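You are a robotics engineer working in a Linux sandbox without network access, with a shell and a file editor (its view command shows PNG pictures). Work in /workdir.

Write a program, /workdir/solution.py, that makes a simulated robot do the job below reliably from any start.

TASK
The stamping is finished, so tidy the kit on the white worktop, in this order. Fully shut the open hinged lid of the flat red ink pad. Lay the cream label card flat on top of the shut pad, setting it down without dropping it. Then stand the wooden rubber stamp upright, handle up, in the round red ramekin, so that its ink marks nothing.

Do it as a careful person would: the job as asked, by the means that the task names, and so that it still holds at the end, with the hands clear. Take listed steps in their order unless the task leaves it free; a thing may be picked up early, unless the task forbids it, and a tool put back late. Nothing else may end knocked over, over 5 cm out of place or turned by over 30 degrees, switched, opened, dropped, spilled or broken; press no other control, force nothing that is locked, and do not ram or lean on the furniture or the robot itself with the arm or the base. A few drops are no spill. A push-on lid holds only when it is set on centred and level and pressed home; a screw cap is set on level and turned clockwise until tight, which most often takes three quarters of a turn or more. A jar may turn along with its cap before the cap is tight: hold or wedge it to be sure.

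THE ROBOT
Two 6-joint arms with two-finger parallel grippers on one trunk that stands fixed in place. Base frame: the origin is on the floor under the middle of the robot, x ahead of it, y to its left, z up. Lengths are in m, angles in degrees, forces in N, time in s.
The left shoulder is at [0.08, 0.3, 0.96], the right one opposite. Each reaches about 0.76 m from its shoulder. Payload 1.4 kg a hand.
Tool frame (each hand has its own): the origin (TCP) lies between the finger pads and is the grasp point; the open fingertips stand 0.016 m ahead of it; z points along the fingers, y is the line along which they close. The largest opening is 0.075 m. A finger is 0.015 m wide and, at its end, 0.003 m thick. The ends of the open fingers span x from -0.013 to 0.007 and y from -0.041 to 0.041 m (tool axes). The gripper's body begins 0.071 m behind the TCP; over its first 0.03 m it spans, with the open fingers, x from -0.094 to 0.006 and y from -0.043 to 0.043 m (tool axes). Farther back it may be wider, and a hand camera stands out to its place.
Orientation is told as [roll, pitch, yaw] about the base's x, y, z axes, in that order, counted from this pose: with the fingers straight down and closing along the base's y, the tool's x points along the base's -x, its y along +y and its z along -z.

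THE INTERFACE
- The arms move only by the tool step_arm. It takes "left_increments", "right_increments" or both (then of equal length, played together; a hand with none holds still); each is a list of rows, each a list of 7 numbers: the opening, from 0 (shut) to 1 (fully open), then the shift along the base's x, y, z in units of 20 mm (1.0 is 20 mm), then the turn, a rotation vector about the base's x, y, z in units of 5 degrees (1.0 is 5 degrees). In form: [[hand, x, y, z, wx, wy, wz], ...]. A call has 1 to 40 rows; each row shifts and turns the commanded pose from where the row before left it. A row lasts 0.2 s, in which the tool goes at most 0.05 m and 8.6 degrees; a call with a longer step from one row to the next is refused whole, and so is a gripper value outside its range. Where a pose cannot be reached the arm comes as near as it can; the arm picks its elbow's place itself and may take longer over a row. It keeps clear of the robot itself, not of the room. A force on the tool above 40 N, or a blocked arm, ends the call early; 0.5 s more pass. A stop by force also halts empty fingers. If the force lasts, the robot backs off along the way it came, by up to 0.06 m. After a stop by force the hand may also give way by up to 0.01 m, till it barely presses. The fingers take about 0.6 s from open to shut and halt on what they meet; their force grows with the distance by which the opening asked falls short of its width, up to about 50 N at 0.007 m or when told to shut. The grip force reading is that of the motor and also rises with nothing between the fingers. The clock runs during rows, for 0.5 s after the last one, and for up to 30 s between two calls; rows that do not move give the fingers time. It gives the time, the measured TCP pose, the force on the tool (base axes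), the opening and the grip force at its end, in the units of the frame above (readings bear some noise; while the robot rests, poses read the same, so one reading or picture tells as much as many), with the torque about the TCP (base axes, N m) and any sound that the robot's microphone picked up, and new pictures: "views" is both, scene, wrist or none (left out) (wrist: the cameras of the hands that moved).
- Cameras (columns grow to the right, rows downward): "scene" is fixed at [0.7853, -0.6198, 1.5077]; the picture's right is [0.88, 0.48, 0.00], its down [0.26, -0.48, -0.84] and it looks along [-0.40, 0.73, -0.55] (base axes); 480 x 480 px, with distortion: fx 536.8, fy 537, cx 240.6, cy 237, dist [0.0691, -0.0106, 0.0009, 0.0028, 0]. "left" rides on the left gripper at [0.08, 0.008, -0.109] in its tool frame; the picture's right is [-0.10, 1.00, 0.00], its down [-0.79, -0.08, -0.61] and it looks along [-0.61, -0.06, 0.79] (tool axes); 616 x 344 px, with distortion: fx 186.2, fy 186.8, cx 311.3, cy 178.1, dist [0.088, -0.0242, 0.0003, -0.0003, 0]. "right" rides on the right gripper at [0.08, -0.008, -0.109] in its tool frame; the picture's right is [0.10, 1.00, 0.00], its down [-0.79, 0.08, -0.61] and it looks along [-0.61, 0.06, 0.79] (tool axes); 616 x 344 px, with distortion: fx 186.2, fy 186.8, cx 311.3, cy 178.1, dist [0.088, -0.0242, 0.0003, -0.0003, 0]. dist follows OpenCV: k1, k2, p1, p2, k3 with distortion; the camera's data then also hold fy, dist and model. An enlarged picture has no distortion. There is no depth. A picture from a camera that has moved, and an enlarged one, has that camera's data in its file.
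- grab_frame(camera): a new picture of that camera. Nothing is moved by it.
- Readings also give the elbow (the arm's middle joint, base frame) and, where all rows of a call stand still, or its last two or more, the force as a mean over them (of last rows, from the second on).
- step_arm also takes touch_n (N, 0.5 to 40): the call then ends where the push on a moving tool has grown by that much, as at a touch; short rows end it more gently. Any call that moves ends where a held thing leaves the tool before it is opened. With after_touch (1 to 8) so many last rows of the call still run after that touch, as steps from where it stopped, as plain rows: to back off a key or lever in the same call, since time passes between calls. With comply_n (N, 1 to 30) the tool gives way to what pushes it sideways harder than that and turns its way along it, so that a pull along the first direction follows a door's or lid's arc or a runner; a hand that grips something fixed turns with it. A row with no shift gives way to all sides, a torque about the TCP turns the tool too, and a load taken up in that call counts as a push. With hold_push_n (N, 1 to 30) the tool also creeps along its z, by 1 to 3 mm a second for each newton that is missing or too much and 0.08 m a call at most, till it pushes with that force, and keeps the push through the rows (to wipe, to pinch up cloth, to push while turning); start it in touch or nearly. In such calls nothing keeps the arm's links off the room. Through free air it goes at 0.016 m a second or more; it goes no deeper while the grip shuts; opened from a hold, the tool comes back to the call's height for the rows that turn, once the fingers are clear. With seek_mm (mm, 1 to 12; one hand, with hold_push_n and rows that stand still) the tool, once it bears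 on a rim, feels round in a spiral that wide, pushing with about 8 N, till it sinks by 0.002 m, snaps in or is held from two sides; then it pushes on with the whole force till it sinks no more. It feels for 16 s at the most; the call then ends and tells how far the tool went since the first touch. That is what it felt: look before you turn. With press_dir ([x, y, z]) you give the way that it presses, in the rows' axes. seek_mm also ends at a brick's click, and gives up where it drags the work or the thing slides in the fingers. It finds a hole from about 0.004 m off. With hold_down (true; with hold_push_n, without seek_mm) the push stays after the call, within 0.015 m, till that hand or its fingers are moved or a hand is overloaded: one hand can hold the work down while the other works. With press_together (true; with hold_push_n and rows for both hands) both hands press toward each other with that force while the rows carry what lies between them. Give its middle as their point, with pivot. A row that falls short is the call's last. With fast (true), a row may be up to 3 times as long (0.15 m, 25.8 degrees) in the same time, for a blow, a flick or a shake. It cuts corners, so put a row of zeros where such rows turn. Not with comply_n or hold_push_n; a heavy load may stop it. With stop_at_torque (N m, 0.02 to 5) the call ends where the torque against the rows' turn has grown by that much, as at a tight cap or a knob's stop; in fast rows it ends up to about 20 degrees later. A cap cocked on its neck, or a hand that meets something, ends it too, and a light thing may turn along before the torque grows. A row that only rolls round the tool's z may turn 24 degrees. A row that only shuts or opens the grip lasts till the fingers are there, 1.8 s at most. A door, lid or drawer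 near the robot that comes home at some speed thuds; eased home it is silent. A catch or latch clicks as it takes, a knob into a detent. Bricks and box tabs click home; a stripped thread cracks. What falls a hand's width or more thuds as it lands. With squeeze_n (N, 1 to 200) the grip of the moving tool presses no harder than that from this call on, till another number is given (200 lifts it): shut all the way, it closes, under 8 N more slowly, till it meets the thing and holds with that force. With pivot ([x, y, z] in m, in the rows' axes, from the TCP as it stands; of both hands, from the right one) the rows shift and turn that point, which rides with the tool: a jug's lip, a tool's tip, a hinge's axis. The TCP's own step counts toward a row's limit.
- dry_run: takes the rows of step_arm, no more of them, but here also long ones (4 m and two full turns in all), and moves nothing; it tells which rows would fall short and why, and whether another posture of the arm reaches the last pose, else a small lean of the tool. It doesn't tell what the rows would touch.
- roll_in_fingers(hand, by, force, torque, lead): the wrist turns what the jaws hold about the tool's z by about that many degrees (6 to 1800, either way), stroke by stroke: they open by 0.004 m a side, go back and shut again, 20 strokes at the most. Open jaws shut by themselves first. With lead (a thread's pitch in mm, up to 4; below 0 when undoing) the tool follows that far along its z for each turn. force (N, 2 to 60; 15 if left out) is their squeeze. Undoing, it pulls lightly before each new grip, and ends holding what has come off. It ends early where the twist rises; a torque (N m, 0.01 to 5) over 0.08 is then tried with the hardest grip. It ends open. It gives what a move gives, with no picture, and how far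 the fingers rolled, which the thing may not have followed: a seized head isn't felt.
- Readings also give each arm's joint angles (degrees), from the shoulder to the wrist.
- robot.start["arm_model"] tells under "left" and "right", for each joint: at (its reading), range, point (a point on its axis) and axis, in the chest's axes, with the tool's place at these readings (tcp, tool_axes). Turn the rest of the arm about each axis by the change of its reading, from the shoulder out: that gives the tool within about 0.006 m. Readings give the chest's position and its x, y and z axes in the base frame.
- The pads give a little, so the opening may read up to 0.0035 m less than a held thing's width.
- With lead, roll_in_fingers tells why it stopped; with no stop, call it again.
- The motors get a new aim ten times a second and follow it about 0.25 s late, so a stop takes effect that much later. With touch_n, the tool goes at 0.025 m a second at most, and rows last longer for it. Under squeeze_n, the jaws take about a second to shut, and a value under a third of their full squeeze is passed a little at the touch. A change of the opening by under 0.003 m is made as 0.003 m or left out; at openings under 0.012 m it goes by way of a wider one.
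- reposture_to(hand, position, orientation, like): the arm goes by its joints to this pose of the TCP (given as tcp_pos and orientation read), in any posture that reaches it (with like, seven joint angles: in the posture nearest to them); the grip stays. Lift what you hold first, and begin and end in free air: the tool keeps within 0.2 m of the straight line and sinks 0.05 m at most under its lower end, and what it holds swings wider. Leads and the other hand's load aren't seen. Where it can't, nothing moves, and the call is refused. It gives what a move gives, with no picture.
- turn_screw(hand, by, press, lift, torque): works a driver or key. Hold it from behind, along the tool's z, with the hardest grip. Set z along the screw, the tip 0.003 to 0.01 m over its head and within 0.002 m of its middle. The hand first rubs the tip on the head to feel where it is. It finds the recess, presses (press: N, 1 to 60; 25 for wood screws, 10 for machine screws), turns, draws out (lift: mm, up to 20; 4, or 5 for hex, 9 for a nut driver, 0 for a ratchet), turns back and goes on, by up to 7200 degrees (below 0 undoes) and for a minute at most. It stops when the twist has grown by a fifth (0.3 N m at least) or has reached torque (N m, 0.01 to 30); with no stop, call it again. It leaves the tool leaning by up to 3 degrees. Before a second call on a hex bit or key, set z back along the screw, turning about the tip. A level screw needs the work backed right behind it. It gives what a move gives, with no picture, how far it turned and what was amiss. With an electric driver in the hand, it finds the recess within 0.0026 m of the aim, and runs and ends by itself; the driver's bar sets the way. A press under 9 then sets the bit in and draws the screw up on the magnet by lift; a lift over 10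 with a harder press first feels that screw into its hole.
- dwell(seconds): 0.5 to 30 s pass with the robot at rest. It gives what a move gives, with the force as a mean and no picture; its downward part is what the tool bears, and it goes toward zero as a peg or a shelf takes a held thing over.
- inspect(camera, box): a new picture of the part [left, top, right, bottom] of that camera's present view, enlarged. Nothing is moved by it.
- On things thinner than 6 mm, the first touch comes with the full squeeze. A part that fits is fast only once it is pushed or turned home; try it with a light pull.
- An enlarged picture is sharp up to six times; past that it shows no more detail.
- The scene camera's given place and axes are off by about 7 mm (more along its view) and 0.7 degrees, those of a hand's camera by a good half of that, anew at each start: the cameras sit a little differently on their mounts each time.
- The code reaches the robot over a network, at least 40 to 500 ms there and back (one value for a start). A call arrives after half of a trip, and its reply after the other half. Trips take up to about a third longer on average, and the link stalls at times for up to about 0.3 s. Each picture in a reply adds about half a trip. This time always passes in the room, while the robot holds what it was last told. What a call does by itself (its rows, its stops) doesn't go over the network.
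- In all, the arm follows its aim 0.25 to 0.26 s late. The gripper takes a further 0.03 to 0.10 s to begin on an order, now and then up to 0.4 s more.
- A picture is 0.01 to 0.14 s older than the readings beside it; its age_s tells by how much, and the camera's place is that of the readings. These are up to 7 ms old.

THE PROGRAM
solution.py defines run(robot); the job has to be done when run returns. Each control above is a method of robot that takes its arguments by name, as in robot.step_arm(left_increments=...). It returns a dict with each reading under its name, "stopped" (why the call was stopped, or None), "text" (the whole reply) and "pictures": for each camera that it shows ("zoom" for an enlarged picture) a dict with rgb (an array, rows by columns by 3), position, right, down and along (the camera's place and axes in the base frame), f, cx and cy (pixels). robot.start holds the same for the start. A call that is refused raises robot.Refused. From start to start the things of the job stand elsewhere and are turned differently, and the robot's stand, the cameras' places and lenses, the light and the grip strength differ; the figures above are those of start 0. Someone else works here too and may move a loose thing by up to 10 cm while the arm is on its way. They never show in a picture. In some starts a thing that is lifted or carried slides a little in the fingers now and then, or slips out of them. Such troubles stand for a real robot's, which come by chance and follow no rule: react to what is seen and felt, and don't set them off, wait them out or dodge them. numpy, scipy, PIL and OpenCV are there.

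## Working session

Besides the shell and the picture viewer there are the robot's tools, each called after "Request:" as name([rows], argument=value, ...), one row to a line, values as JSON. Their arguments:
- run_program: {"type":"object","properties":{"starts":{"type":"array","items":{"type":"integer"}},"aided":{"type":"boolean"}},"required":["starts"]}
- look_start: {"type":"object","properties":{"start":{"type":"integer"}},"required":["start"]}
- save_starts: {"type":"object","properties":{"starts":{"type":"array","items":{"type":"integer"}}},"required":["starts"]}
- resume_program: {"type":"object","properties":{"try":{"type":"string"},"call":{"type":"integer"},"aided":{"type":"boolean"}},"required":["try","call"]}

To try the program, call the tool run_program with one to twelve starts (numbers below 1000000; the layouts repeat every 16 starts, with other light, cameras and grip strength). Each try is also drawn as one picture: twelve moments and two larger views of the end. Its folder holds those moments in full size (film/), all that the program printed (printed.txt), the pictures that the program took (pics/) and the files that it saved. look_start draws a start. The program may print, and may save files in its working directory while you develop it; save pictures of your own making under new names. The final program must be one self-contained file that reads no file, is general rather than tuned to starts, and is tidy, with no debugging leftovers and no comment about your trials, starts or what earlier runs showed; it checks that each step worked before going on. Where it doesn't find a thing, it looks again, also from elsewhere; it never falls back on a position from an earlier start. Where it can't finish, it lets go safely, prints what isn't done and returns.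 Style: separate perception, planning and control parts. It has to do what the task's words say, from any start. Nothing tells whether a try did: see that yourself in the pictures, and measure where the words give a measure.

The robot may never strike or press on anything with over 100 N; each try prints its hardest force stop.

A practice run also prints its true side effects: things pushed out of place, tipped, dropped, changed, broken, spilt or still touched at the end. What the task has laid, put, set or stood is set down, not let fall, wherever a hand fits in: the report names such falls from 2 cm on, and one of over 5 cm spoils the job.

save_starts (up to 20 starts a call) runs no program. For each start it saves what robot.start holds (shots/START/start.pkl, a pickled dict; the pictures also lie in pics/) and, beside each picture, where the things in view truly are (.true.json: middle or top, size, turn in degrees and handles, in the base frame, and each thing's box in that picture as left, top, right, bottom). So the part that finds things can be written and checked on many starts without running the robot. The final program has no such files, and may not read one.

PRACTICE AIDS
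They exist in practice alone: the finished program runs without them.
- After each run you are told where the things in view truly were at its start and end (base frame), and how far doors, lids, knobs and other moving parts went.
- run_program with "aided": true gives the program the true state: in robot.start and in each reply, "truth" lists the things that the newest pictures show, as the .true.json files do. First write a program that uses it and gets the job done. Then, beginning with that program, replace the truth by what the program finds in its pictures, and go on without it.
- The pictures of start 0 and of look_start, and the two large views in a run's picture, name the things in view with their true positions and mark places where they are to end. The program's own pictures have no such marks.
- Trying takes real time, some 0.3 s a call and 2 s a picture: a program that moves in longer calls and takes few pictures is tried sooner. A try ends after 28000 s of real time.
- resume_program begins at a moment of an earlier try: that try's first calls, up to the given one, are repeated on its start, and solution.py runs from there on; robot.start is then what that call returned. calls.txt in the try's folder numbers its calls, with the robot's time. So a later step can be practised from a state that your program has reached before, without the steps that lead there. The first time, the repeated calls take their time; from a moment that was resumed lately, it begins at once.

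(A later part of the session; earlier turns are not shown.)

```bash
cd /workdir; wc src/*.py; cat src/00_head.py src/10_geometry.py src/20_shapes.py src/22_view.py
```

```text
   22   171   988 src/00_head.py
  157   669  5818 src/10_geometry.py
  143   628  6142 src/20_shapes.py
  236  1337 12054 src/22_view.py
  238  1286 11362 src/24_belief.py
  167  1104  9586 src/26_eyes.py
  497  2922 22799 src/30_planning.py
  153   840  7647 src/40_control.py
  446  1842 19353 src/50_job.py
 2059 10799 95749 total
"""Shut the ink pad, lay the label card on it and stand the rubber stamp in the ramekin.

Perception fits the outlines of simple solids to the pictures and fuses the fits in one Kalman
filter, which also learns how far the hands and cameras are from where they are read. Planning
picks arm, posture and way by reach and clearance. Control plays poses on the soft arms and
corrects them by the readings. The job does the three steps and looks at the result of each.

Poses are 4 x 4 matrices. Places are in the worktop frame: the base frame's axes, with z counted
from the worktop. Lengths are in m and angles in degrees; a twist is a small pose change as a
rotation vector in degrees followed by a shift in mm.
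"""
from collections import Counter
from contextlib import suppress
from dataclasses import dataclass
from functools import lru_cache
from itertools import product

import cv2
import numpy as np
from scipy.linalg import block_diag
from scipy.spatial.transform import Rotation

# ======================================================================================
# Geometry and kinematics
# ======================================================================================

SIDES = ("left", "right")
AHEAD, LEFT, UP = np.eye(3)
FINGERS_DOWN = np.diag([-1.0, 1.0, -1.0])
FULL_OPENING = 0.075
TIP = np.array([0.0, 0.0, 0.016])


def rotation(vector):
    return cv2.Rodrigues(np.radians(np.asarray(vector, float)))[0]


def rotation_vector(matrix):
    return Rotation.from_matrix(matrix).as_rotvec(degrees=True)


def frame(axes=np.eye(3), origin=(0.0, 0.0, 0.0)):
    pose = np.eye(4)
    pose[:3, :3], pose[:3, 3] = axes, origin
    return pose


def inverse(pose):
    return frame(pose[:3, :3].T, -pose[:3, :3].T @ pose[:3, 3])


def apply(pose, points):
    return np.asarray(points, float) @ pose[:3, :3].T + pose[:3, 3]


def shifted(pose, shift):
    return frame(pose[:3, :3], pose[:3, 3] + shift)


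def twist(values):
    return frame(rotation(values[:3]), values[3:6] / 1000)


def untwist(pose):
    return np.r_[rotation_vector(pose[:3, :3]), pose[:3, 3] * 1000]


def gap_between(a, b):
    """Distance and angle between two poses."""
    change = untwist(inverse(a) @ b)
    return np.linalg.norm(change[3:]) / 1000, np.linalg.norm(change[:3])


def standing(origin, yaw):
    return frame(rotation(UP * yaw), origin)


def bearing(vector):
    return np.degrees(np.arctan2(vector[1], vector[0]))


def heading(yaw):
    return rotation(UP * yaw)[:, 0]


def yaw_of(pose):
    return bearing(pose[:3, 0])


def tilt_of(pose):
    return np.degrees(np.arccos(np.clip(pose[2, 2], -1, 1)))


def righting(pose):
    """The least turn that brings a pose's z axis upright."""
    axis = np.cross(pose[:3, 2], UP)
    return rotation(axis / max(np.linalg.norm(axis), 1e-9) * tilt_of(pose))


def wrapped(angle, period=360):
    return (angle + period / 2) % period - period / 2


def tool_axes(azimuth, lean, roll=0):
    """Fingers leaning from straight down toward an azimuth, then rolled about themselves."""
    return rotation(UP * azimuth) @ rotation(-LEFT * lean) @ rotation(UP * roll) @ FINGERS_DOWN


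def box(low, high, bevel=0.0):
    """Corner points of a box whose edges are rounded by the bevel."""
    signs = np.array(list(product((-1, 1), repeat=3)))
    middle, half = np.add(low, high) / 2, np.subtract(high, low) / 2
    if not bevel:
        return middle + signs * half
    ways = [np.array(way) / np.linalg.norm(way) for way in product((0, 1), repeat=3) if any(way)]
    return np.vstack([middle + signs * (half - bevel + bevel * way) for way in ways])


def lathe(*profile, count=36):
    """Points of a body of revolution about z, from (radius, height) pairs."""
    turn = np.linspace(0, 2 * np.pi, count, endpoint=False)
    return np.vstack([np.c_[r * np.cos(turn), r * np.sin(turn), np.full(count, z)]
                      for r, z in profile])


class Kinematics:
    """One arm in the base frame: a turret, three parallel pitch joints, a swing and a roll."""

    def __init__(self, model, chest):
        used = [0, 1, 3, 4, 5, 6]
        points, axes = np.array(model["point"])[used] + chest, np.array(model["axis"])[used]
        tool = frame(np.array(model["tool_axes"]).T, np.array(model["tcp"]) + chest)
        wrist = points[4] + axes[4] * ((points[5] - points[4]) @ axes[4])
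        self.foot = np.r_[points[0][:2], points[1][2]]
        self.offset = np.linalg.norm(points[1] - self.foot)
        self.lengths = np.linalg.norm(np.diff([*points[1:4], wrist], axis=0), axis=1)
        self.wrist_in_tool = apply(inverse(tool), wrist)
        senses = np.sign([axes[0][2], 1, 1, 1, -axes[4] @ tool[:3, 0], -axes[5] @ tool[:3, 2]])
        travel = np.array(model["range"])[used] - np.array(model["at"])[used, None]
        ends = self.joints(tool)[:, None] + senses[:, None] * travel
        self.low, self.high = ends.min(1), ends.max(1)
        self.low[2] = max(self.low[2], 12)

    def joints(self, pose):
        """Joint angles that reach the pose, with a straight elbow where it lies too far."""
        wrist = apply(pose, self.wrist_in_tool) - self.foot
        turret = np.arctan2(wrist[1], wrist[0])
        axes = rotation(-UP * np.degrees(turret)) @ pose[:3, :3]
        pitch = np.arctan2(axes[0, 2], axes[2, 2]) % (2 * np.pi)
        swing = np.arcsin(np.clip(axes[1, 2], -1, 1))
        roll = np.arctan2(-axes[1, 0], axes[1, 1])
        upper, fore, last = self.lengths
        out = np.hypot(wrist[0], wrist[1]) - self.offset - last * np.sin(pitch)
        rise = wrist[2] - last * np.cos(pitch)
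        bend = np.arccos(np.clip((out**2 + rise**2 - upper**2 - fore**2) / (2 * upper * fore), -1, 1))
        shoulder = np.arctan2(out, rise) - np.arctan2(fore * np.sin(bend), upper + fore * np.cos(bend))
        return np.degrees([turret, shoulder, bend, pitch - shoulder - bend, swing, roll])

    def chain(self, joints):
        """The tool's pose, and a point and the direction of each joint's axis."""
        axes = rotation(UP * joints[0])
        points, ways = [self.foot, self.foot + axes[:, 0] * self.offset], [UP]
        for angle, length in zip(joints[1:4], self.lengths):
            axes = axes @ rotation(LEFT * angle)
            points.append(points[-1] + axes[:, 2] * length)
            ways.append(axes[:, 1])
        ways.append(-axes[:, 0])
        axes = axes @ rotation(-AHEAD * joints[4]) @ rotation(-UP * joints[5])
        tool = frame(axes, points[-1] - axes @ self.wrist_in_tool)
        return tool, np.array(points + points[-1:]), np.array(ways + [-axes[:, 2]])

    def pose(self, joints):
        return self.chain(joints)[0]

    def margin(self, joints):
        """Degrees left to the nearest joint limit."""
        return min((joints - self.low).min(), (self.high - joints).min())


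# ======================================================================================
# Perception: what the things look like
# ======================================================================================

PAD_HALF = np.array([0.055, 0.0375])
PAD_HEIGHT = 0.018
HINGE = np.array([0.0, 0.0353, 0.009])
LID_LENGTH, LID_THICKNESS = 0.073, 0.009
CARD_HALF = np.array([0.0425, 0.0275])
RAMEKIN_RADIUS, RAMEKIN_HEIGHT, RAMEKIN_FLOOR = 0.0455, 0.0465, 0.008
STAMP_HALF = np.array([0.031, 0.016])
KNOB_HEIGHT, KNOB_RADIUS = 0.061, 0.016


def lid_frame(angle):
    return frame(rotation(-AHEAD * angle), HINGE)


@dataclass
class Outline:
    """Points along a thing's silhouette in one picture."""
    points: np.ndarray
    on_lid: np.ndarray
    pixels: np.ndarray
    normals: np.ndarray

    def where(self, keep):
        return Outline(self.points[keep], self.on_lid[keep], self.pixels[keep], self.normals[keep])

    def joined(self, other):
        return Outline(*(np.concatenate(pair) for pair in zip(vars(self).values(), vars(other).values())))


class Silhouette:
    """The picture of one convex solid."""

    def __init__(self, view, pose, corners, on_lid=False):
        pixels = view.project(apply(pose, corners))
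        order = cv2.convexHull(pixels.astype(np.float32), returnPoints=False)[:, 0]
        self.corners, self.pixels, self.on_lid = corners[order], pixels[order], on_lid
        sides = np.roll(self.pixels, -1, axis=0) - self.pixels
        self.lengths = np.linalg.norm(sides, axis=1) + 1e-9
        self.normals = sides[:, ::-1] * [1, -1] / self.lengths[:, None]

    def covers(self, pixels, margin=0):
        return (pixels @ self.normals.T - (self.pixels * self.normals).sum(1)).max(1) < margin

    def outline(self, view, pose):
        ends = np.cumsum(self.lengths)
        count = int(np.clip(ends[-1] / 3, 10, 70))
        along = (np.arange(count) + 0.5) * ends[-1] / count
        side = np.searchsorted(ends, along)
        share = ((ends[side] - along) / self.lengths[side])[:, None]
        points = self.corners[side] * share + np.roll(self.corners, -1, axis=0)[side] * (1 - share)
        return Outline(points, np.full(count, self.on_lid), view.project(apply(pose, points)),
                       self.normals[side])


@dataclass
class Wall:
    """The picture of a hollow thing less its opening: what hides a thing that stands in it."""
    solid: Silhouette
    hole: Silhouette

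    def covers(self, pixels, margin=0):
        return self.solid.covers(pixels, margin) & ~self.hole.covers(pixels, -margin)


@dataclass
class Shape:
    """A thing of one colour made of convex solids, in a frame at the middle of its foot."""
    colour: str
    solids: list
    period: float = 360
    lid: np.ndarray = None
    hole: np.ndarray = None
    trusted: object = None
    covered_by: tuple = ("dark",)
    lost_against: tuple = ()

    def silhouettes(self, view, pose, angle):
        solids = [(solid, False) for solid in self.solids]
        if self.lid is not None:
            solids.append((apply(lid_frame(angle), self.lid), True))
        return [Silhouette(view, pose, solid, on_lid) for solid, on_lid in solids
                if apply(pose, solid)[:, 2].min() > 0.02]

    def outline(self, view, pose, angle):
        """Where the thing's colour should end, given its pose in the camera's frame."""
        whole = Outline(np.zeros((0, 3)), np.zeros(0, bool), np.zeros((0, 2)), np.zeros((0, 2)))
        parts = self.silhouettes(view, pose, angle)
        least_gap = 2 + 3 * view.pixels_per_mm(pose[None, :3, 3])
        for part in parts:
            line = part.outline(view, pose)
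            for other, gap in product(parts, (0.1, least_gap)):
                if other is not part:
                    line = line.where(~other.covers(line.pixels + gap * line.normals))
            whole = whole.joined(line)
        if self.hole is not None and parts:
            hole = Silhouette(view, pose, self.hole)
            rim = hole.outline(view, pose)
            rim.normals = -rim.normals
            whole = whole.where(~hole.covers(whole.pixels - 3 * whole.normals))
            walled = np.any([part.covers(rim.pixels - 3 * rim.normals) for part in parts], axis=0)
            whole = whole.joined(rim.where(walled))
        return whole.where(self.trusted(whole.points)) if self.trusted else whole


def finger_end(sense):
    face = [(-0.0058, 0.0169), (-0.0179, 0.0036), (-0.0281, -0.012), (0.006, -0.012), (0.0055, 0.0169)]
    back = [(0.0055, 0.0405, 0.0169), (0.006, 0.0452, -0.012)]
    return np.array([(x, FULL_OPENING / 2, z) for x, z in face] + back) * [1, sense, 1]


SHAPES = {
    "pad": Shape(
        "red",
        [box((-0.0543, -0.0371, 0), (0.0543, 0.0336, 0.0094), 0.0012),
         box((-0.05, -0.032, 0.005), (0.05, 0.032, 0.013))],
        lid=box((-0.0545, -LID_LENGTH, 0), (0.0545, -0.0012, 0.0087), 0.0012),
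        covered_by=("dark", "cream")),
    "ramekin": Shape(
        "red",
        [lathe((0.0408, 0), (0.0425, 0.003), (0.0439, 0.037)),
         lathe((RAMEKIN_RADIUS, 0.037), (RAMEKIN_RADIUS, 0.0445), (0.044, RAMEKIN_HEIGHT))],
        period=1, hole=lathe((0.0415, RAMEKIN_HEIGHT))),
    "stamp": Shape(
        "wood",
        [box((-0.0307, -0.0149, 0.0039), (0.0307, 0.0149, 0.0162), 0.002),
         lathe((0.0086, 0.0162), (0.0073, 0.0352), count=16),
         lathe((0.0073, 0.0352), (0.0142, 0.053), (0.0158, KNOB_HEIGHT), (0.0148, 0.067),
               (0.0097, 0.073), (0.0002, 0.077), count=20)],
        period=180, trusted=lambda points: (points[:, 2] > 0.013) | (abs(points[:, 0]) > 0.028),
        lost_against=("wood",)),
    "card": Shape("cream", [box((*-CARD_HALF, 0), (*CARD_HALF, 0.001))], period=180, lost_against=("cream",)),
    "edge": Shape("bright", [box((0, y, 0), (0.03, y + 0.06, 0)) for y in np.arange(-0.12, 0.36, 0.06)],
                  trusted=lambda points: points[:, 0] < 1e-6, covered_by=()),
    "fingers": Shape("dark", [finger_end(1), finger_end(-1)],
                     trusted=lambda points: points[:, 2] > -0.008, covered_by=()),
}
THINGS = ("pad", "ramekin", "stamp", "card")


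# ======================================================================================
# Perception: pictures
# ======================================================================================

NOMINAL_WORKTOP = 0.91
EDGE_BLEED = 0.3  # pixels by which the white ground eats into a thing's outline
SEARCH_AREA = np.mgrid[0.30:0.76:0.004, -0.24:0.60:0.004, 0:1].reshape(3, -1).T


def ramp(values, zero, one):
    return np.clip((values - zero) / (one - zero), 0, 1)


def sample(image, pixels, outside=0.0):
    if not pixels.size:
        return np.zeros(pixels.shape[:-1] + image.shape[2:])
    flat = pixels.reshape(len(pixels), -1, 2).astype(np.float32)
    values = cv2.remap(image, flat, None, cv2.INTER_LINEAR, borderValue=outside)
    return values.reshape(pixels.shape[:-1] + image.shape[2:])


def camera_pose(picture):
    u, _, v = np.linalg.svd(np.c_[picture["right"], picture["down"], picture["along"]])
    return frame(u @ v, picture["position"])


class View:
    """One picture, rid of its distortion, balanced to the white worktop and sorted by colour."""

    def __init__(self, camera, picture):
        self.camera, self.given = camera, camera_pose(picture)
        self.focal = np.array([picture["f"], picture.get("fy", picture["f"])])
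        self.centre = np.array([picture["cx"], picture["cy"]])
        self.size = picture["rgb"].shape[1::-1]
        rgb, self.blank = self._undistorted(picture)
        self._sort_colours(cv2.GaussianBlur(rgb, (0, 0), 0.6) / self._white(rgb))

    def _undistorted(self, picture):
        lens = np.r_[np.c_[np.diag(self.focal), self.centre], [[0, 0, 1]]]
        source = cv2.initUndistortRectifyMap(lens, np.array(picture.get("dist", np.zeros(5))), None, lens,
                                             self.size, cv2.CV_32FC2)[0]
        rgb = cv2.remap(picture["rgb"], source, None, cv2.INTER_CUBIC).astype(np.float32)
        return rgb, (~self.shows(source)).astype(np.float32)

    def _white(self, rgb):
        area = SEARCH_AREA[(abs(SEARCH_AREA[:, :2] - (0.55, 0.15)) < (0.16, 0.22)).all(1)]
        pixels = self.pixels_of(self.given, area + UP * NOMINAL_WORKTOP)
        pixels = pixels[self.shows(pixels)].astype(int)
        colours = rgb[pixels[:, 1], pixels[:, 0]] if len(pixels) > 100 else rgb.reshape(-1, 3)[::37]
        brightness = colours.min(1)
        return np.maximum(np.median(colours[brightness >= np.median(brightness)], axis=0), 1)

    def _sort_colours(self, image):
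        r, g, b = cv2.split(image)
        red, yellow = np.log((r + 0.04) / (g + 0.04)), np.log((g + 0.04) / (b + 0.04))
        self.chroma, self.light = np.dstack([r - g, g - b]), image.min(2)
        paint = (ramp(red, 0.25, 0.6) * ramp(yellow, -0.22, -0.12)
                 * ramp(yellow - 0.35 * red, 0.15, 0.05) * ramp(r, 0.1, 0.18))
        shade = ramp(image.max(2), 0.5, 0.3) * ramp(red, 0.4, 0.25)
        self.colours = {
            "red": cv2.morphologyEx(paint, cv2.MORPH_CLOSE, np.ones((5, 5))),
            "sheen": ramp(red, 0.1, 0.16) * ramp(red, 0.5, 0.4) * ramp(abs(yellow), 0.1, 0.06),
            "wood": ramp(red, 0.1, 0.22) * ramp(red, 0.8, 0.6) * ramp(yellow, 0.15, 0.3) * ramp(r, 0.15, 0.25),
            "cream": ramp(yellow, 0.008, 0.064) * ramp(yellow, 0.34, 0.24) * ramp(red, 0.22, 0.14) * ramp(g, 0.35, 0.5),
            "pink": ramp(red, 0.2, 0.3) * ramp(yellow, -0.12, -0.2) * ramp(g, 0.2, 0.3),
            "dark": cv2.morphologyEx(shade, cv2.MORPH_OPEN, np.ones((5, 5))),
            "bright": 4 * np.log(self.light + 0.04),
        }

    def project(self, points):
        return points[..., :2] / np.maximum(points[..., 2:], 1e-3) * self.focal + self.centre

    def pixels_of(self, camera, points):
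        return self.project(apply(inverse(camera), points))

    def shows(self, pixels):
        return ((pixels >= 1) & (pixels <= np.subtract(self.size, 2))).all(-1)

    def pixels_per_mm(self, points):
        return self.focal[0] / max(np.median(points[:, 2]), 0.03) / 1000

    def hides(self, shape, line):
        """Which outline points lie beyond the picture or behind something else."""
        inner, outer = line.pixels - 2.5 * line.normals, line.pixels + 2.5 * line.normals
        covers = [sample(self.blank, inner, 1), sample(self.blank, outer, 1)]
        if shape.colour != "dark":
            covers += [sample(self.colours[other], inner) for other in self.colours
                       if other not in (shape.colour, "bright")]
        covers += [sample(self.colours[other], outer) for other in shape.covered_by + shape.lost_against]
        return np.max(covers, axis=0) > 0.6

    def edges(self, shape, line, reach):
        """How far out along its normal each outline point finds the colour's end, and whether it does."""
        def across(image, steps, outside=0.0):
            return sample(image, line.pixels[:, None] + steps[..., None] * line.normals[:, None], outside)

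        def windows(values):
            return np.lib.stride_tricks.sliding_window_view(values, 7, axis=1)

        steps = np.arange(-reach - 3, reach + 4)
        fall = windows(across(self.colours[shape.colour], steps)) @ np.array([1, 1, 1, 0, -1, -1, -1]) / 3
        fall *= windows(across(self.blank, steps, 1)).max(2) < 0.5
        for other in shape.covered_by:
            fall *= windows(across(self.colours[other], steps)).max(2) < 0.6
        best = (np.minimum(fall, 1 + fall / 20) * (1 - 0.4 * (steps[3:-3] / reach) ** 2)).argmax(1)
        shift = steps[3:-3][best].astype(float)
        signal = self.light[..., None] if shape.colour in ("dark", "bright") else self.chroma
        fine = np.arange(-3, 3.1, 0.5)
        for _ in range(2):
            profile = across(signal, shift[:, None] + fine)
            profile = profile - profile[:, -2:].mean(1, keepdims=True)
            contrast = profile[:, :2].mean(1, keepdims=True)
            share = np.clip((profile * contrast).sum(2) / ((contrast**2).sum(2) + 1e-9), 0, 1)
            shift += np.clip((share[:, 1:] + share[:, :-1]).sum(1) / 4 - 3, -1.5, 1.5)
        return shift + EDGE_BLEED, fall[np.arange(len(best)), best] > 0.35


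# ======================================================================================
# Perception: fitting a shape to a picture
# ======================================================================================

@dataclass
class Fit:
    """A shape laid on a picture, with what the picture says of a further change to it.

    The change is a twist, a turn of the lid and a swelling of the outline in mm; `rows` times
    the change should equal `wanted`, up to unit noise. `support` counts the outline points that
    lie on an edge; `agreement` is their share of those in plain sight, `coverage` that of all.
    """
    pose: np.ndarray
    angle: float
    rows: np.ndarray
    wanted: np.ndarray
    swelling: float
    agreement: float
    coverage: float
    support: int

    @property
    def merit(self):
        return self.support * self.agreement**2


def outline_slopes(view, pose, line, scale):
    """Pixels that each outline point moves outward per unit of change (see Fit)."""
    points = apply(pose, line.points)
    sideways = line.normals * view.focal / points[:, 2:]
    pull = np.c_[sideways, -(sideways * points[:, :2]).sum(1) / points[:, 2]] @ pose[:3, :3]
    lid = -np.cross(line.points - HINGE, pull)[:, 0] * line.on_lid
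    return np.c_[np.radians(np.cross(line.points, pull)), pull / 1000, np.radians(lid), np.full(len(lid), scale)]


def fit_shape(view, shape, pose, angle, spread, screens=()):
    """Pull a shape onto its edges from a pose in the camera's frame, known with the covariance `spread`."""
    line = shape.outline(view, pose, angle)
    if view.shows(line.pixels).sum() < 8:
        return None
    scale = view.pixels_per_mm(apply(pose, line.points[view.shows(line.pixels)]))
    noise = np.hypot(0.4, 0.35 * scale)
    stiffness = np.linalg.inv(block_diag(spread, (noise / scale) ** 2))
    change = np.zeros(8)
    for reach_mm in (10, 10, 6, 4, 2.5, 2):
        reach = int(max(3, reach_mm * scale))
        now, lid = pose @ twist(change), angle + change[6]
        line = shape.outline(view, now, lid)
        if len(line.points) < 8:
            return None
        screened = np.any([screen.covers(line.pixels, margin=3) for screen in screens], axis=0)
        shift, found = view.edges(shape, line, reach)
        found &= ~screened
        if found.sum() < 8:
            return None
        slopes = outline_slopes(view, now, line, scale)
        wanted, step = shift - scale * change[7], np.zeros(8)
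        for softness in (reach / 2, reach / 4, reach / 8):
            left_over = (wanted - slopes @ step) / max(softness, 1.5 * noise)
            weights = found / (1 + left_over**2) / noise**2 * min(1, 30 / found.sum())
            step = np.linalg.solve(slopes.T * weights @ slopes + stiffness,
                                   slopes.T * weights @ wanted - stiffness @ change)
        change += step
    agreeing = found & (abs(wanted - slopes @ step) < 2.5 * noise)
    expected = agreeing | ~(screened | view.hides(shape, line))
    reduced = np.linalg.qr(np.c_[slopes, shift] * np.sqrt(weights * agreeing)[:, None], mode="r")[:8]
    in_sight = max(len(found) - screened.sum(), 0.6 * len(found))
    return Fit(now, lid, reduced[:, :8], reduced[:, 8], noise / scale,
               agreeing.sum() / max(expected.sum(), 1), agreeing.sum() / in_sight, agreeing.sum())


def likely_places(view, camera, shape, postures, area):
    """The best few guesses (pose, lid angle) for a shape in any posture and yaw over the area."""
    colour = view.colours[shape.colour]
    area = area[view.shows(view.pixels_of(camera, area))]
    if not len(area):
        return []
    distance = cv2.distanceTransform((colour < 0.5).astype(np.uint8), cv2.DIST_L2, 3)
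    points = apply(inverse(camera), area + UP * 0.01)
    area = area[sample(distance, view.project(points), 1e3) * points[:, 2] / view.focal[0] < 0.02]
    cells, cell_of = np.unique(np.floor(area[:, :2] / 0.08), axis=0, return_inverse=True)
    guesses = []
    for cell in range(len(cells)):
        places = area[cell_of.ravel() == cell]
        middle = places.mean(0)
        offsets = (places - middle) @ camera[:3, :3]
        depth = max(2.0, 4 * view.pixels_per_mm(apply(inverse(camera), places)))
        best = (0.2, None, None)
        for (posture, angle), yaw in product(postures, np.arange(0, shape.period, 12)):
            pose = inverse(camera) @ standing(middle, yaw) @ posture
            line = shape.outline(view, pose, angle)
            line = line.where(slice(None, None, len(line.points) // 40 + 1))
            if len(line.points) < 8 or min(cv2.minAreaRect(line.pixels.astype(np.float32))[1]) < 8:
                continue
            pixels = view.project(apply(pose, line.points) + offsets[:, None])
            scores = sum(sample(colour, pixels - k * line.normals) - sample(colour, pixels + k * line.normals)
                         for k in (depth / 2, depth)).mean(1) / 2
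            if scores.max() > best[0]:
                best = (scores.max(), standing(places[scores.argmax()], yaw) @ posture, angle)
        if best[1] is not None:
            guesses.append(best)
    return [guess[1:] for guess in sorted(guesses, key=lambda guess: -guess[0])[:4]]


def likely_edge(view, camera):
    """Where the worktop ends toward the robot: the first steady fall of brightness from within."""
    xs = np.arange(0.48, 0.24, -0.002)
    points = np.stack(np.meshgrid(xs, np.arange(-0.05, 0.35, 0.01), [0.0], indexing="ij"), -1)[:, :, 0]
    pixels = view.pixels_of(camera, points)
    light = np.where(view.shows(pixels), sample(view.colours["bright"], pixels), np.nan)
    fall = light[:-8] - light[8:]
    share = (fall > 0.5).sum(1) / np.maximum(np.isfinite(fall).sum(1), 12)
    steady = np.flatnonzero(share > 0.6)
    if not len(steady):
        return []
    first = steady[steady < steady[0] + 8]
    return [(standing((xs[4:-4][first].mean(), 0, 0), 0), 0.0)]
```

```bash
cd /workdir; cat src/24_belief.py src/26_eyes.py
```

```text
# ======================================================================================
# Perception: one filter for the things, the cameras and the hands
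# ======================================================================================

AT_REST = np.array([0.15, 0.15, 20, 30, 30, 0.3])
IN_HAND = np.array([5, 5, 5, 3, 3, 3])
LID_PLAY = 10
GRIP_SHAKE = np.array([1.2, 1.2, 1.5, 1.2, 1.2, 0.8])
FIT_FLOOR = np.array([0.3, 0.3, 0.3, 0.3, 0.3, 0.3, 0.7])
FIT_SLACK = np.array([1, 1, 4, 4, 4, 1, 3])
HAND_DRIFT = np.array([0.4, 0.4, 0.4, 1.5, 1.5, 1.5])
SURPRISE = 30


@dataclass
class Thing:
    """A thing's rough pose, on the worktop or in the hand that holds it; the filter holds the rest."""
    pose: np.ndarray
    angle: float = 0.0
    holder: str = None


def read_pose(reply, side):
    axes = Rotation.from_euler("xyz", reply[side + "_orientation"], degrees=True).as_matrix()
    return frame(axes @ FINGERS_DOWN, reply[side + "_tcp_pos"])


class Belief:
    """An iterated Kalman filter over the errors of the cameras, the hands and the things' poses."""

    def __init__(self, start):
        chest = np.array(start["chest position"])
        self.arms = {side: Kinematics(start["arm_model"][side], chest) for side in SIDES}
        self.readings = {side: read_pose(start, side) for side in SIDES}
        self.mounts = {side: inverse(self.readings[side]) @ camera_pose(start["pictures"][side]) for side in SIDES}
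        self.things, self.slots, self.pink_votes = {}, {}, np.zeros(len(SEARCH_AREA))
        self.state, self.covariance = np.zeros(0), np.zeros((0, 0))
        self._renew("worktop", [8])
        self._renew("scene", [0.5, 0.5, 0.5, 5, 5, 8])
        for side in SIDES:
            self._renew(side + " joints", [0.5, 0.5, 0.5, 0.5, 0.5, 0.7, 0.7])
            self._renew(side + " tool", [3, 3, 3, 4, 4, 4])
            self._renew(side + " drift", HAND_DRIFT)
            self._renew(side + " mount", [0.25, 0.25, 0.25, 2.4, 2.4, 4.5])

    def _renew(self, name, deviations):
        """Start a block of the state afresh, unrelated to the others."""
        if name not in self.slots:
            self.slots[name] = np.arange(len(deviations)) + len(self.state)
            self.state = np.r_[self.state, np.zeros(len(deviations))]
            self.covariance = block_diag(self.covariance, np.eye(len(deviations)))
        slot = self.slots[name]
        self.state[slot] = self.covariance[slot] = self.covariance[:, slot] = 0
        self.covariance[slot, slot] = np.square(deviations)

    def _block(self, name, state):
        return (self.state if state is None else state)[self.slots[name]]

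    # ---- where things are

    def _lowered(self, pose, state=None):
        return shifted(pose, -UP * (NOMINAL_WORKTOP + self._block("worktop", state)[0] / 1000))

    def hand(self, side, reading=None, state=None):
        """Where the tool truly is when it is read at a pose (now, if none is given)."""
        arm, errors = self.arms[side], self._block(side + " joints", state)
        reading = self.readings[side] if reading is None else reading
        joints = arm.joints(reading)
        stretch = np.linalg.norm(reading[:2, 3] - arm.foot[:2]) / 0.5
        bent = joints + np.r_[errors[:5], 0] + np.r_[0, errors[5:], 0, 0, 0] * stretch
        pose = arm.pose(bent) @ inverse(arm.pose(joints)) @ reading
        slack = self._block(side + " tool", state) + self._block(side + " drift", state)
        return self._lowered(pose @ twist(slack), state)

    def reading_for(self, side, pose):
        """The reading at which the tool truly is at a pose."""
        reading = shifted(pose, UP * NOMINAL_WORKTOP)
        for _ in range(2):
            reading = reading @ inverse(self.hand(side, reading)) @ pose
        return reading

    def camera(self, name, given, state=None):
        if name == "scene":
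            return self._lowered(given @ twist(self._block("scene", state)), state)
        hand = self.hand(name, given @ inverse(self.mounts[name]), state)
        return hand @ self.mounts[name] @ twist(self._block(name + " mount", state))

    def pose(self, name, state=None):
        thing = self.things[name]
        pose = thing.pose @ twist(self._block(name, state))
        return self.hand(thing.holder, state=state) @ pose if thing.holder else pose

    def place(self, name):
        return self.pose(name)[:3, 3]

    def angle(self, name, state=None):
        return self.things[name].angle + self._block(name, state)[6]

    def holder(self, name):
        return self.things[name].holder if name in self.things else None

    def grip(self, name):
        """A held thing's pose in the tool's frame."""
        return self.things[name].pose @ twist(self._block(name, None))

    # ---- what happens between pictures

    def moved_to(self, side, reading):
        """Take a new reading; what was learnt of the hand's drift fades with the way gone."""
        distance, turn = gap_between(self.readings[side], reading)
        kept, slot = np.exp(-distance / 0.3 - turn / 60), self.slots[side + " drift"]
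        self.state[slot] *= kept
        self.covariance[slot] *= kept
        self.covariance[:, slot] *= kept
        self.covariance[slot, slot] += (1 - kept**2) * HAND_DRIFT**2
        self.readings[side] = reading

    def expect(self, name, pose, angle=0.0, holder=None):
        """Forget what was known of a thing and expect it near a pose; a lid at 0 degrees is latched.

        A held thing can turn about the grip point, and one at rest about the vertical.
        """
        if holder:
            pose = inverse(self.hand(holder)) @ pose
            ways = np.eye(6)
            ways[3:, :3] = np.cross(np.radians(1000 * inverse(pose)[:3, 3]), np.eye(3)).T
        else:
            ways = block_diag(pose[:3, :3].T, pose[:3, :3].T)
        self.things[name] = Thing(pose, angle, holder)
        self._renew(name, np.r_[IN_HAND if holder else AT_REST, LID_PLAY if angle else 0.1])
        block = np.ix_(self.slots[name][:6], self.slots[name][:6])
        self.covariance[block] = ways @ self.covariance[block] @ ways.T

    def hand_over(self, name, holder):
        """A thing is gripped where it stands: what is known of it now holds in the hand's frame."""
        def grip(state):
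            return inverse(self.hand(holder, state=state)) @ self.pose(name, state)

        rough, slot, carry = grip(self.state), self.slots[name][:6], np.eye(len(self.state))
        carry[slot] = np.transpose([untwist(inverse(rough) @ grip(self.state + 0.01 * unit)) / 0.01 for unit in carry])
        self.covariance = carry @ self.covariance @ carry.T
        self.covariance[slot, slot] += GRIP_SHAKE**2
        self.things[name], self.state[slot] = Thing(rough, holder=holder), 0

    def expect_fingers(self, side):
        self.things["fingers"] = Thing(np.eye(4), holder=side)
        self._renew("fingers", np.full(7, 0.2))

    def unsettle(self, name):
        """A thing has been touched: it is no longer known to be just where it was."""
        thing, pose = self.things[name], self.pose(name)
        if not thing.holder:
            turn = yaw_of(pose @ inverse(thing.pose))
            pose = frame(rotation(UP * turn) @ thing.pose[:3, :3], (*pose[:2, 3], thing.pose[2, 3]))
        self.expect(name, pose, thing.angle and self.angle(name), thing.holder)

    def has_left(self, name, pose, distance, turn):
        """Whether a thing is now taken to be more than a distance or a turn from a pose."""
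        gap = gap_between(pose, self.pose(name))
        return gap[0] > distance or gap[1] > turn and name != "ramekin"

    # ---- what pictures tell

    def _change(self, view, name, pose, angle, state):
        """The twist and lid turn from a pose in the camera's frame to the one that the state implies."""
        seen = inverse(self.camera(view.camera, view.given, state)) @ self.pose(name, state)
        return np.r_[untwist(inverse(pose) @ seen), self.angle(name, state) - angle]

    def _slopes(self, view, name, pose, angle, state):
        owners = {view.camera, self.things[name].holder, name, "worktop"}
        change, slopes = self._change(view, name, pose, angle, state), np.zeros((7, len(state)))
        for block, slot in self.slots.items():
            if block in owners or block.split()[0] in owners:
                for index in slot:
                    nudged = state + 0.01 * (np.arange(len(state)) == index)
                    slopes[:, index] = (self._change(view, name, pose, angle, nudged) - change) / 0.01
        return change, slopes

    def forecast(self, view, name):
        """A thing's pose in the camera's frame, its lid angle and their covariance."""
        pose, angle = inverse(self.camera(view.camera, view.given)) @ self.pose(name), self.angle(name)
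        slopes = self._slopes(view, name, pose, angle, self.state)[1]
        return pose, angle, slopes @ self.covariance @ slopes.T + np.diag(FIT_SLACK**2)

    def _evidence(self, view, name, fit, state):
        change, slopes = self._slopes(view, name, fit.pose, fit.angle, state)
        rows = fit.rows[:, :7]
        noise = np.eye(8) + fit.rows * np.r_[FIT_FLOOR, fit.swelling] ** 2 @ fit.rows.T
        return fit.wanted - rows @ (change + slopes @ (self.state - state)), rows @ slopes, noise

    def _stacked(self, evidence):
        errors, slopes, noises = zip(*evidence)
        slopes = np.vstack(slopes)
        return np.concatenate(errors), slopes, slopes @ self.covariance @ slopes.T + block_diag(*noises)

    def _surprise(self, evidence):
        if not evidence:
            return 0.0
        errors, _, spread = self._stacked(evidence)
        return errors @ np.linalg.solve(spread, errors)

    def misfits(self, view, fits):
        """The things whose fits contradict what is known, given the other fits in the picture."""
        evidence = {name: self._evidence(view, name, fit, self.state) for name, fit in fits.items()}
        odd = []
        while evidence:
            rest = {name: self._surprise([e for other, e in evidence.items() if other != name]) for name in evidence}
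            worst = min(rest, key=rest.get)
            if self._surprise(list(evidence.values())) - rest[worst] < SURPRISE:
                break
            odd.append(worst)
            del evidence[worst]
        return odd

    def true_misfits(self, view, fits):
        """The misfits that remain when the camera's hand is allowed to be unusually far from its reading."""
        odd, usual = self.misfits(view, fits), self.covariance.copy()
        if odd and view.camera in SIDES:
            slot = self.slots[view.camera + " drift"]
            self.covariance[slot, slot] += (2.5 * HAND_DRIFT) ** 2
            remaining = self.misfits(view, fits)
            if len(remaining) < len(odd):
                return remaining
            self.covariance = usual
        return odd

    def learn(self, view, fits):
        if not fits:
            return
        state = self.state
        for _ in range(2):
            errors, slopes, spread = self._stacked([self._evidence(view, *item, state) for item in fits.items()])
            gain = np.linalg.solve(spread, slopes @ self.covariance).T
            state = self.state + gain @ errors
        self.state = state
        self.covariance = self.covariance - gain @ spread @ gain.T


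# ======================================================================================
# Perception: looking
# ======================================================================================

SEARCH_RADIUS = 0.18
FREE_DEPTH = 0.33  # the strip of the worktop that the arms work on


class Eyes:
    """Takes pictures, finds the things in them and keeps the belief up to date."""

    def __init__(self, robot):
        self.robot, self.belief = robot, Belief(robot.start)
        self.cameras = {name: robot.start["pictures"][name] for name in ("scene", *SIDES)}
        self.fingers_seen, self.moved, self.sightings = set(), set(), Counter()

    def sure_of(self, name):
        """Whether two pictures have agreed on a thing, so that it is not taken for a look-alike."""
        return self.sightings[name] >= 2

    def forget(self, names):
        """Have things sought all over the worktop again."""
        for name in names:
            self.sightings[name] = 0

    def look(self, camera, sought=(), doubted=()):
        """Study a whole picture; returns the names of the things seen."""
        self.cameras[camera] = self.robot.grab_frame(camera=camera)["pictures"][camera]
        return self.study(View(camera, self.cameras[camera]), sought, doubted)

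    def zoom(self, camera, place, sought=(), doubted=(), half_width=0.14):
        """Study an enlarged picture of the surroundings of a place, if the camera has it in view."""
        view = self._enlarged(camera, place, half_width)
        return self.study(view, sought, doubted) if view else set()

    def measure_fingers(self, side):
        """Find a hand's open fingertips in its picture: they tell how its camera is mounted."""
        if side in self.fingers_seen:
            return
        view = self._enlarged(side, apply(self.belief.hand(side), (-0.006, 0, 0.006)), 0.034)
        self.belief.expect_fingers(side)
        fit = self._fit(view, "fingers", "fingers")
        if fit and fit.coverage > 0.85 and not self.belief.misfits(view, {"fingers": fit}):
            self.belief.learn(view, {"fingers": fit})
            self.fingers_seen.add(side)

    def _enlarged(self, camera, place, half_width):
        belief, lens = self.belief, self.cameras[camera]
        given = camera_pose(lens) if camera == "scene" else belief.readings[camera] @ belief.mounts[camera]
        x, y, depth = apply(inverse(belief.camera(camera, given)), place)
        size = np.array(lens["rgb"].shape[1::-1])
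        pixel = np.array([x, y]) / max(depth, 1e-3) * lens["f"] + (lens["cx"], lens["cy"])
        if depth < 0.05 or (pixel < 0).any() or (pixel > size).any():
            return None
        window = size * min(1, 2 * half_width * lens["f"] / depth / size.min())
        corner = np.clip(pixel - window / 2, 0, size - window)
        reply = self.robot.inspect(camera=camera, box=[int(v) for v in (*corner, *(corner + window))])
        return View(camera, reply["pictures"]["zoom"])

    def study(self, view, sought=(), doubted=()):
        """Follow the known things in a view.

        Only a thing that is sought, or doubted and due to show, is searched for and may be placed afresh.
        """
        belief, fits, guesses = self.belief, {}, {}
        camera = belief.camera(view.camera, view.given)
        wanted = {*sought, *(name for name in doubted if view.shows(view.pixels_of(camera, belief.place(name))))}
        over_worktop = camera[0, 3] > (belief.place("edge")[0] if "edge" in belief.things else 0.40)
        for name in (*THINGS, "edge") if over_worktop else THINGS:
            fit = self._fit(view, name, name) if name in belief.things else None
            plain = fit and fit.agreement > (0.92 if belief.things[name].angle else 0.85) and fit.coverage > 0.5
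            if name in wanted and not plain:
                lenient = name == "edge" or name in sought and self.sure_of(name)
                found, guess = self._search(view, name, 0.5 if lenient else 0.72)
                if found and not (fit and 1.25 * fit.merit > found.merit):
                    fit, guesses[name] = found, guess
            if fit and fit.agreement > 0.7 and fit.coverage > 0.3:
                fits[name] = fit
        seen = self._take_in(view, fits, guesses, wanted)
        self.sightings.update(seen)
        pink = cv2.erode(view.colours["pink"], np.ones((3, 3)))
        belief.pink_votes += sample(pink, view.pixels_of(camera, SEARCH_AREA)) > 0.7
        return seen

    def _take_in(self, view, fits, guesses, wanted):
        """Learn from the fits; a wanted thing that is new or plainly elsewhere is placed afresh."""
        belief = self.belief
        known = {name: fit for name, fit in fits.items() if name in belief.things}
        odd = belief.true_misfits(view, known)
        belief.learn(view, {name: fit for name, fit in known.items() if name not in odd})
        fresh = {name: fit for name, fit in fits.items() if name not in known
                 or name in odd and name in wanted and (name in guesses or fit.coverage * fit.agreement > 0.55)}
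        before = {name: belief.pose(name) for name in fresh if name in known}
        for name in fresh:
            if name in guesses:
                belief.expect(name, *guesses[name])
                self.sightings[name] *= self.sure_of(name)
            else:
                belief.unsettle(name)
        belief.learn(view, fresh)
        self.moved |= {name for name, pose in before.items() if belief.has_left(name, pose, 0.005, 6)}
        return set(fits) - (set(odd) - set(fresh))

    def _fit(self, view, name, slot):
        """Fit a thing's shape, starting from where the belief has it under the slot's name."""
        others = [other for other in THINGS if name != "fingers" and other != name and other in self.belief.things]
        screens = [screen for other in others for screen in self._screens(view, other, name, self.belief.place(slot))]
        return fit_shape(view, SHAPES[name], *self.belief.forecast(view, slot), screens)

    def _screens(self, view, other, name, place):
        """The parts of the picture in which another thing spoils the outline of the thing at a place."""
        belief, shape = self.belief, SHAPES[other]
        camera, offset = belief.camera(view.camera, view.given), belief.place(other) - place
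        pose = inverse(camera) @ belief.pose(other)
        parts = shape.silhouettes(view, pose, belief.angle(other))
        if shape.hole is not None and np.linalg.norm(offset[:2]) < 0.025 and place[2] < RAMEKIN_HEIGHT:
            return [Wall(part, Silhouette(view, pose, shape.hole)) for part in parts]
        nearer = np.linalg.norm(pose[:3, 3]) < np.linalg.norm(place - camera[:3, 3])
        in_front = offset[2] > 0 if abs(offset[2]) > 0.004 else nearer
        return parts if in_front or shape.colour == SHAPES[name].colour else []

    def _search(self, view, name, coverage):
        """The best convincing fit anywhere that the thing can be, and the guess that led to it."""
        best = (None, None)
        for guess in self._guesses(view, name):
            self.belief.expect("guess", *guess)
            fit = self._fit(view, name, "guess")
            if (fit and fit.agreement > 0.78 and fit.coverage > coverage and not (best[0] and best[0].merit > fit.merit)
                    and not self.belief.misfits(view, {"guess": fit})):
                best = (fit, guess)
        return best

    def _guesses(self, view, name):
        """Poses, each with a lid angle and a holder, from which to try a fit."""
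        belief, known = self.belief, self.belief.things.get(name)
        camera = belief.camera(view.camera, view.given)
        if name == "edge":
            return likely_edge(view, camera)
        if known and known.holder:
            hand = belief.hand(known.holder)
            return [(shifted(hand @ frame(rotation(LEFT * turn)) @ belief.grip(name), -UP * sunk), 0, known.holder)
                    for turn in (0, -14, 14) for sunk in (0, 0.008)]
        angles = (0,) if name != "pad" or known and not known.angle else (92, 2, 60, 125) if known else (92,)
        guesses = likely_places(view, camera, SHAPES[name], [(np.eye(4), angle) for angle in angles], self._area(name))
        for number, (pose, angle) in enumerate(guesses):
            if known and angle < 45:
                turn = yaw_of(belief.pose(name)) - yaw_of(pose)
                guesses[number] = pose @ standing((0, 0, 0), turn - wrapped(turn, min(SHAPES[name].period, 180))), angle
        if name == "stamp" and known and "ramekin" in belief.things:
            guesses += [(standing(belief.place("ramekin") + UP * RAMEKIN_FLOOR, yaw), 0) for yaw in range(0, 180, 45)]
        return guesses

    def _area(self, name):
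        """The places where a thing may stand, each at the height of what is there to stand on."""
        belief, area = self.belief, SEARCH_AREA.copy()
        if "edge" in belief.things:
            inside = apply(inverse(belief.pose("edge")), area)[:, 0]
            area = area[(inside > -0.008) & (inside < FREE_DEPTH)]
        if self.sure_of(name):
            area = area[np.linalg.norm(area[:, :2] - belief.place(name)[:2], axis=1) < SEARCH_RADIUS]
        if name == "card" and "pad" in belief.things and belief.angle("pad") < 45:
            area[(abs(apply(inverse(belief.pose("pad")), area)[:, :2]) < PAD_HALF).all(1), 2] = PAD_HEIGHT
        if name == "stamp" and "ramekin" in belief.things:
            area[np.linalg.norm(area - belief.place("ramekin"), axis=1) < 0.03, 2] = RAMEKIN_FLOOR
        return area
```

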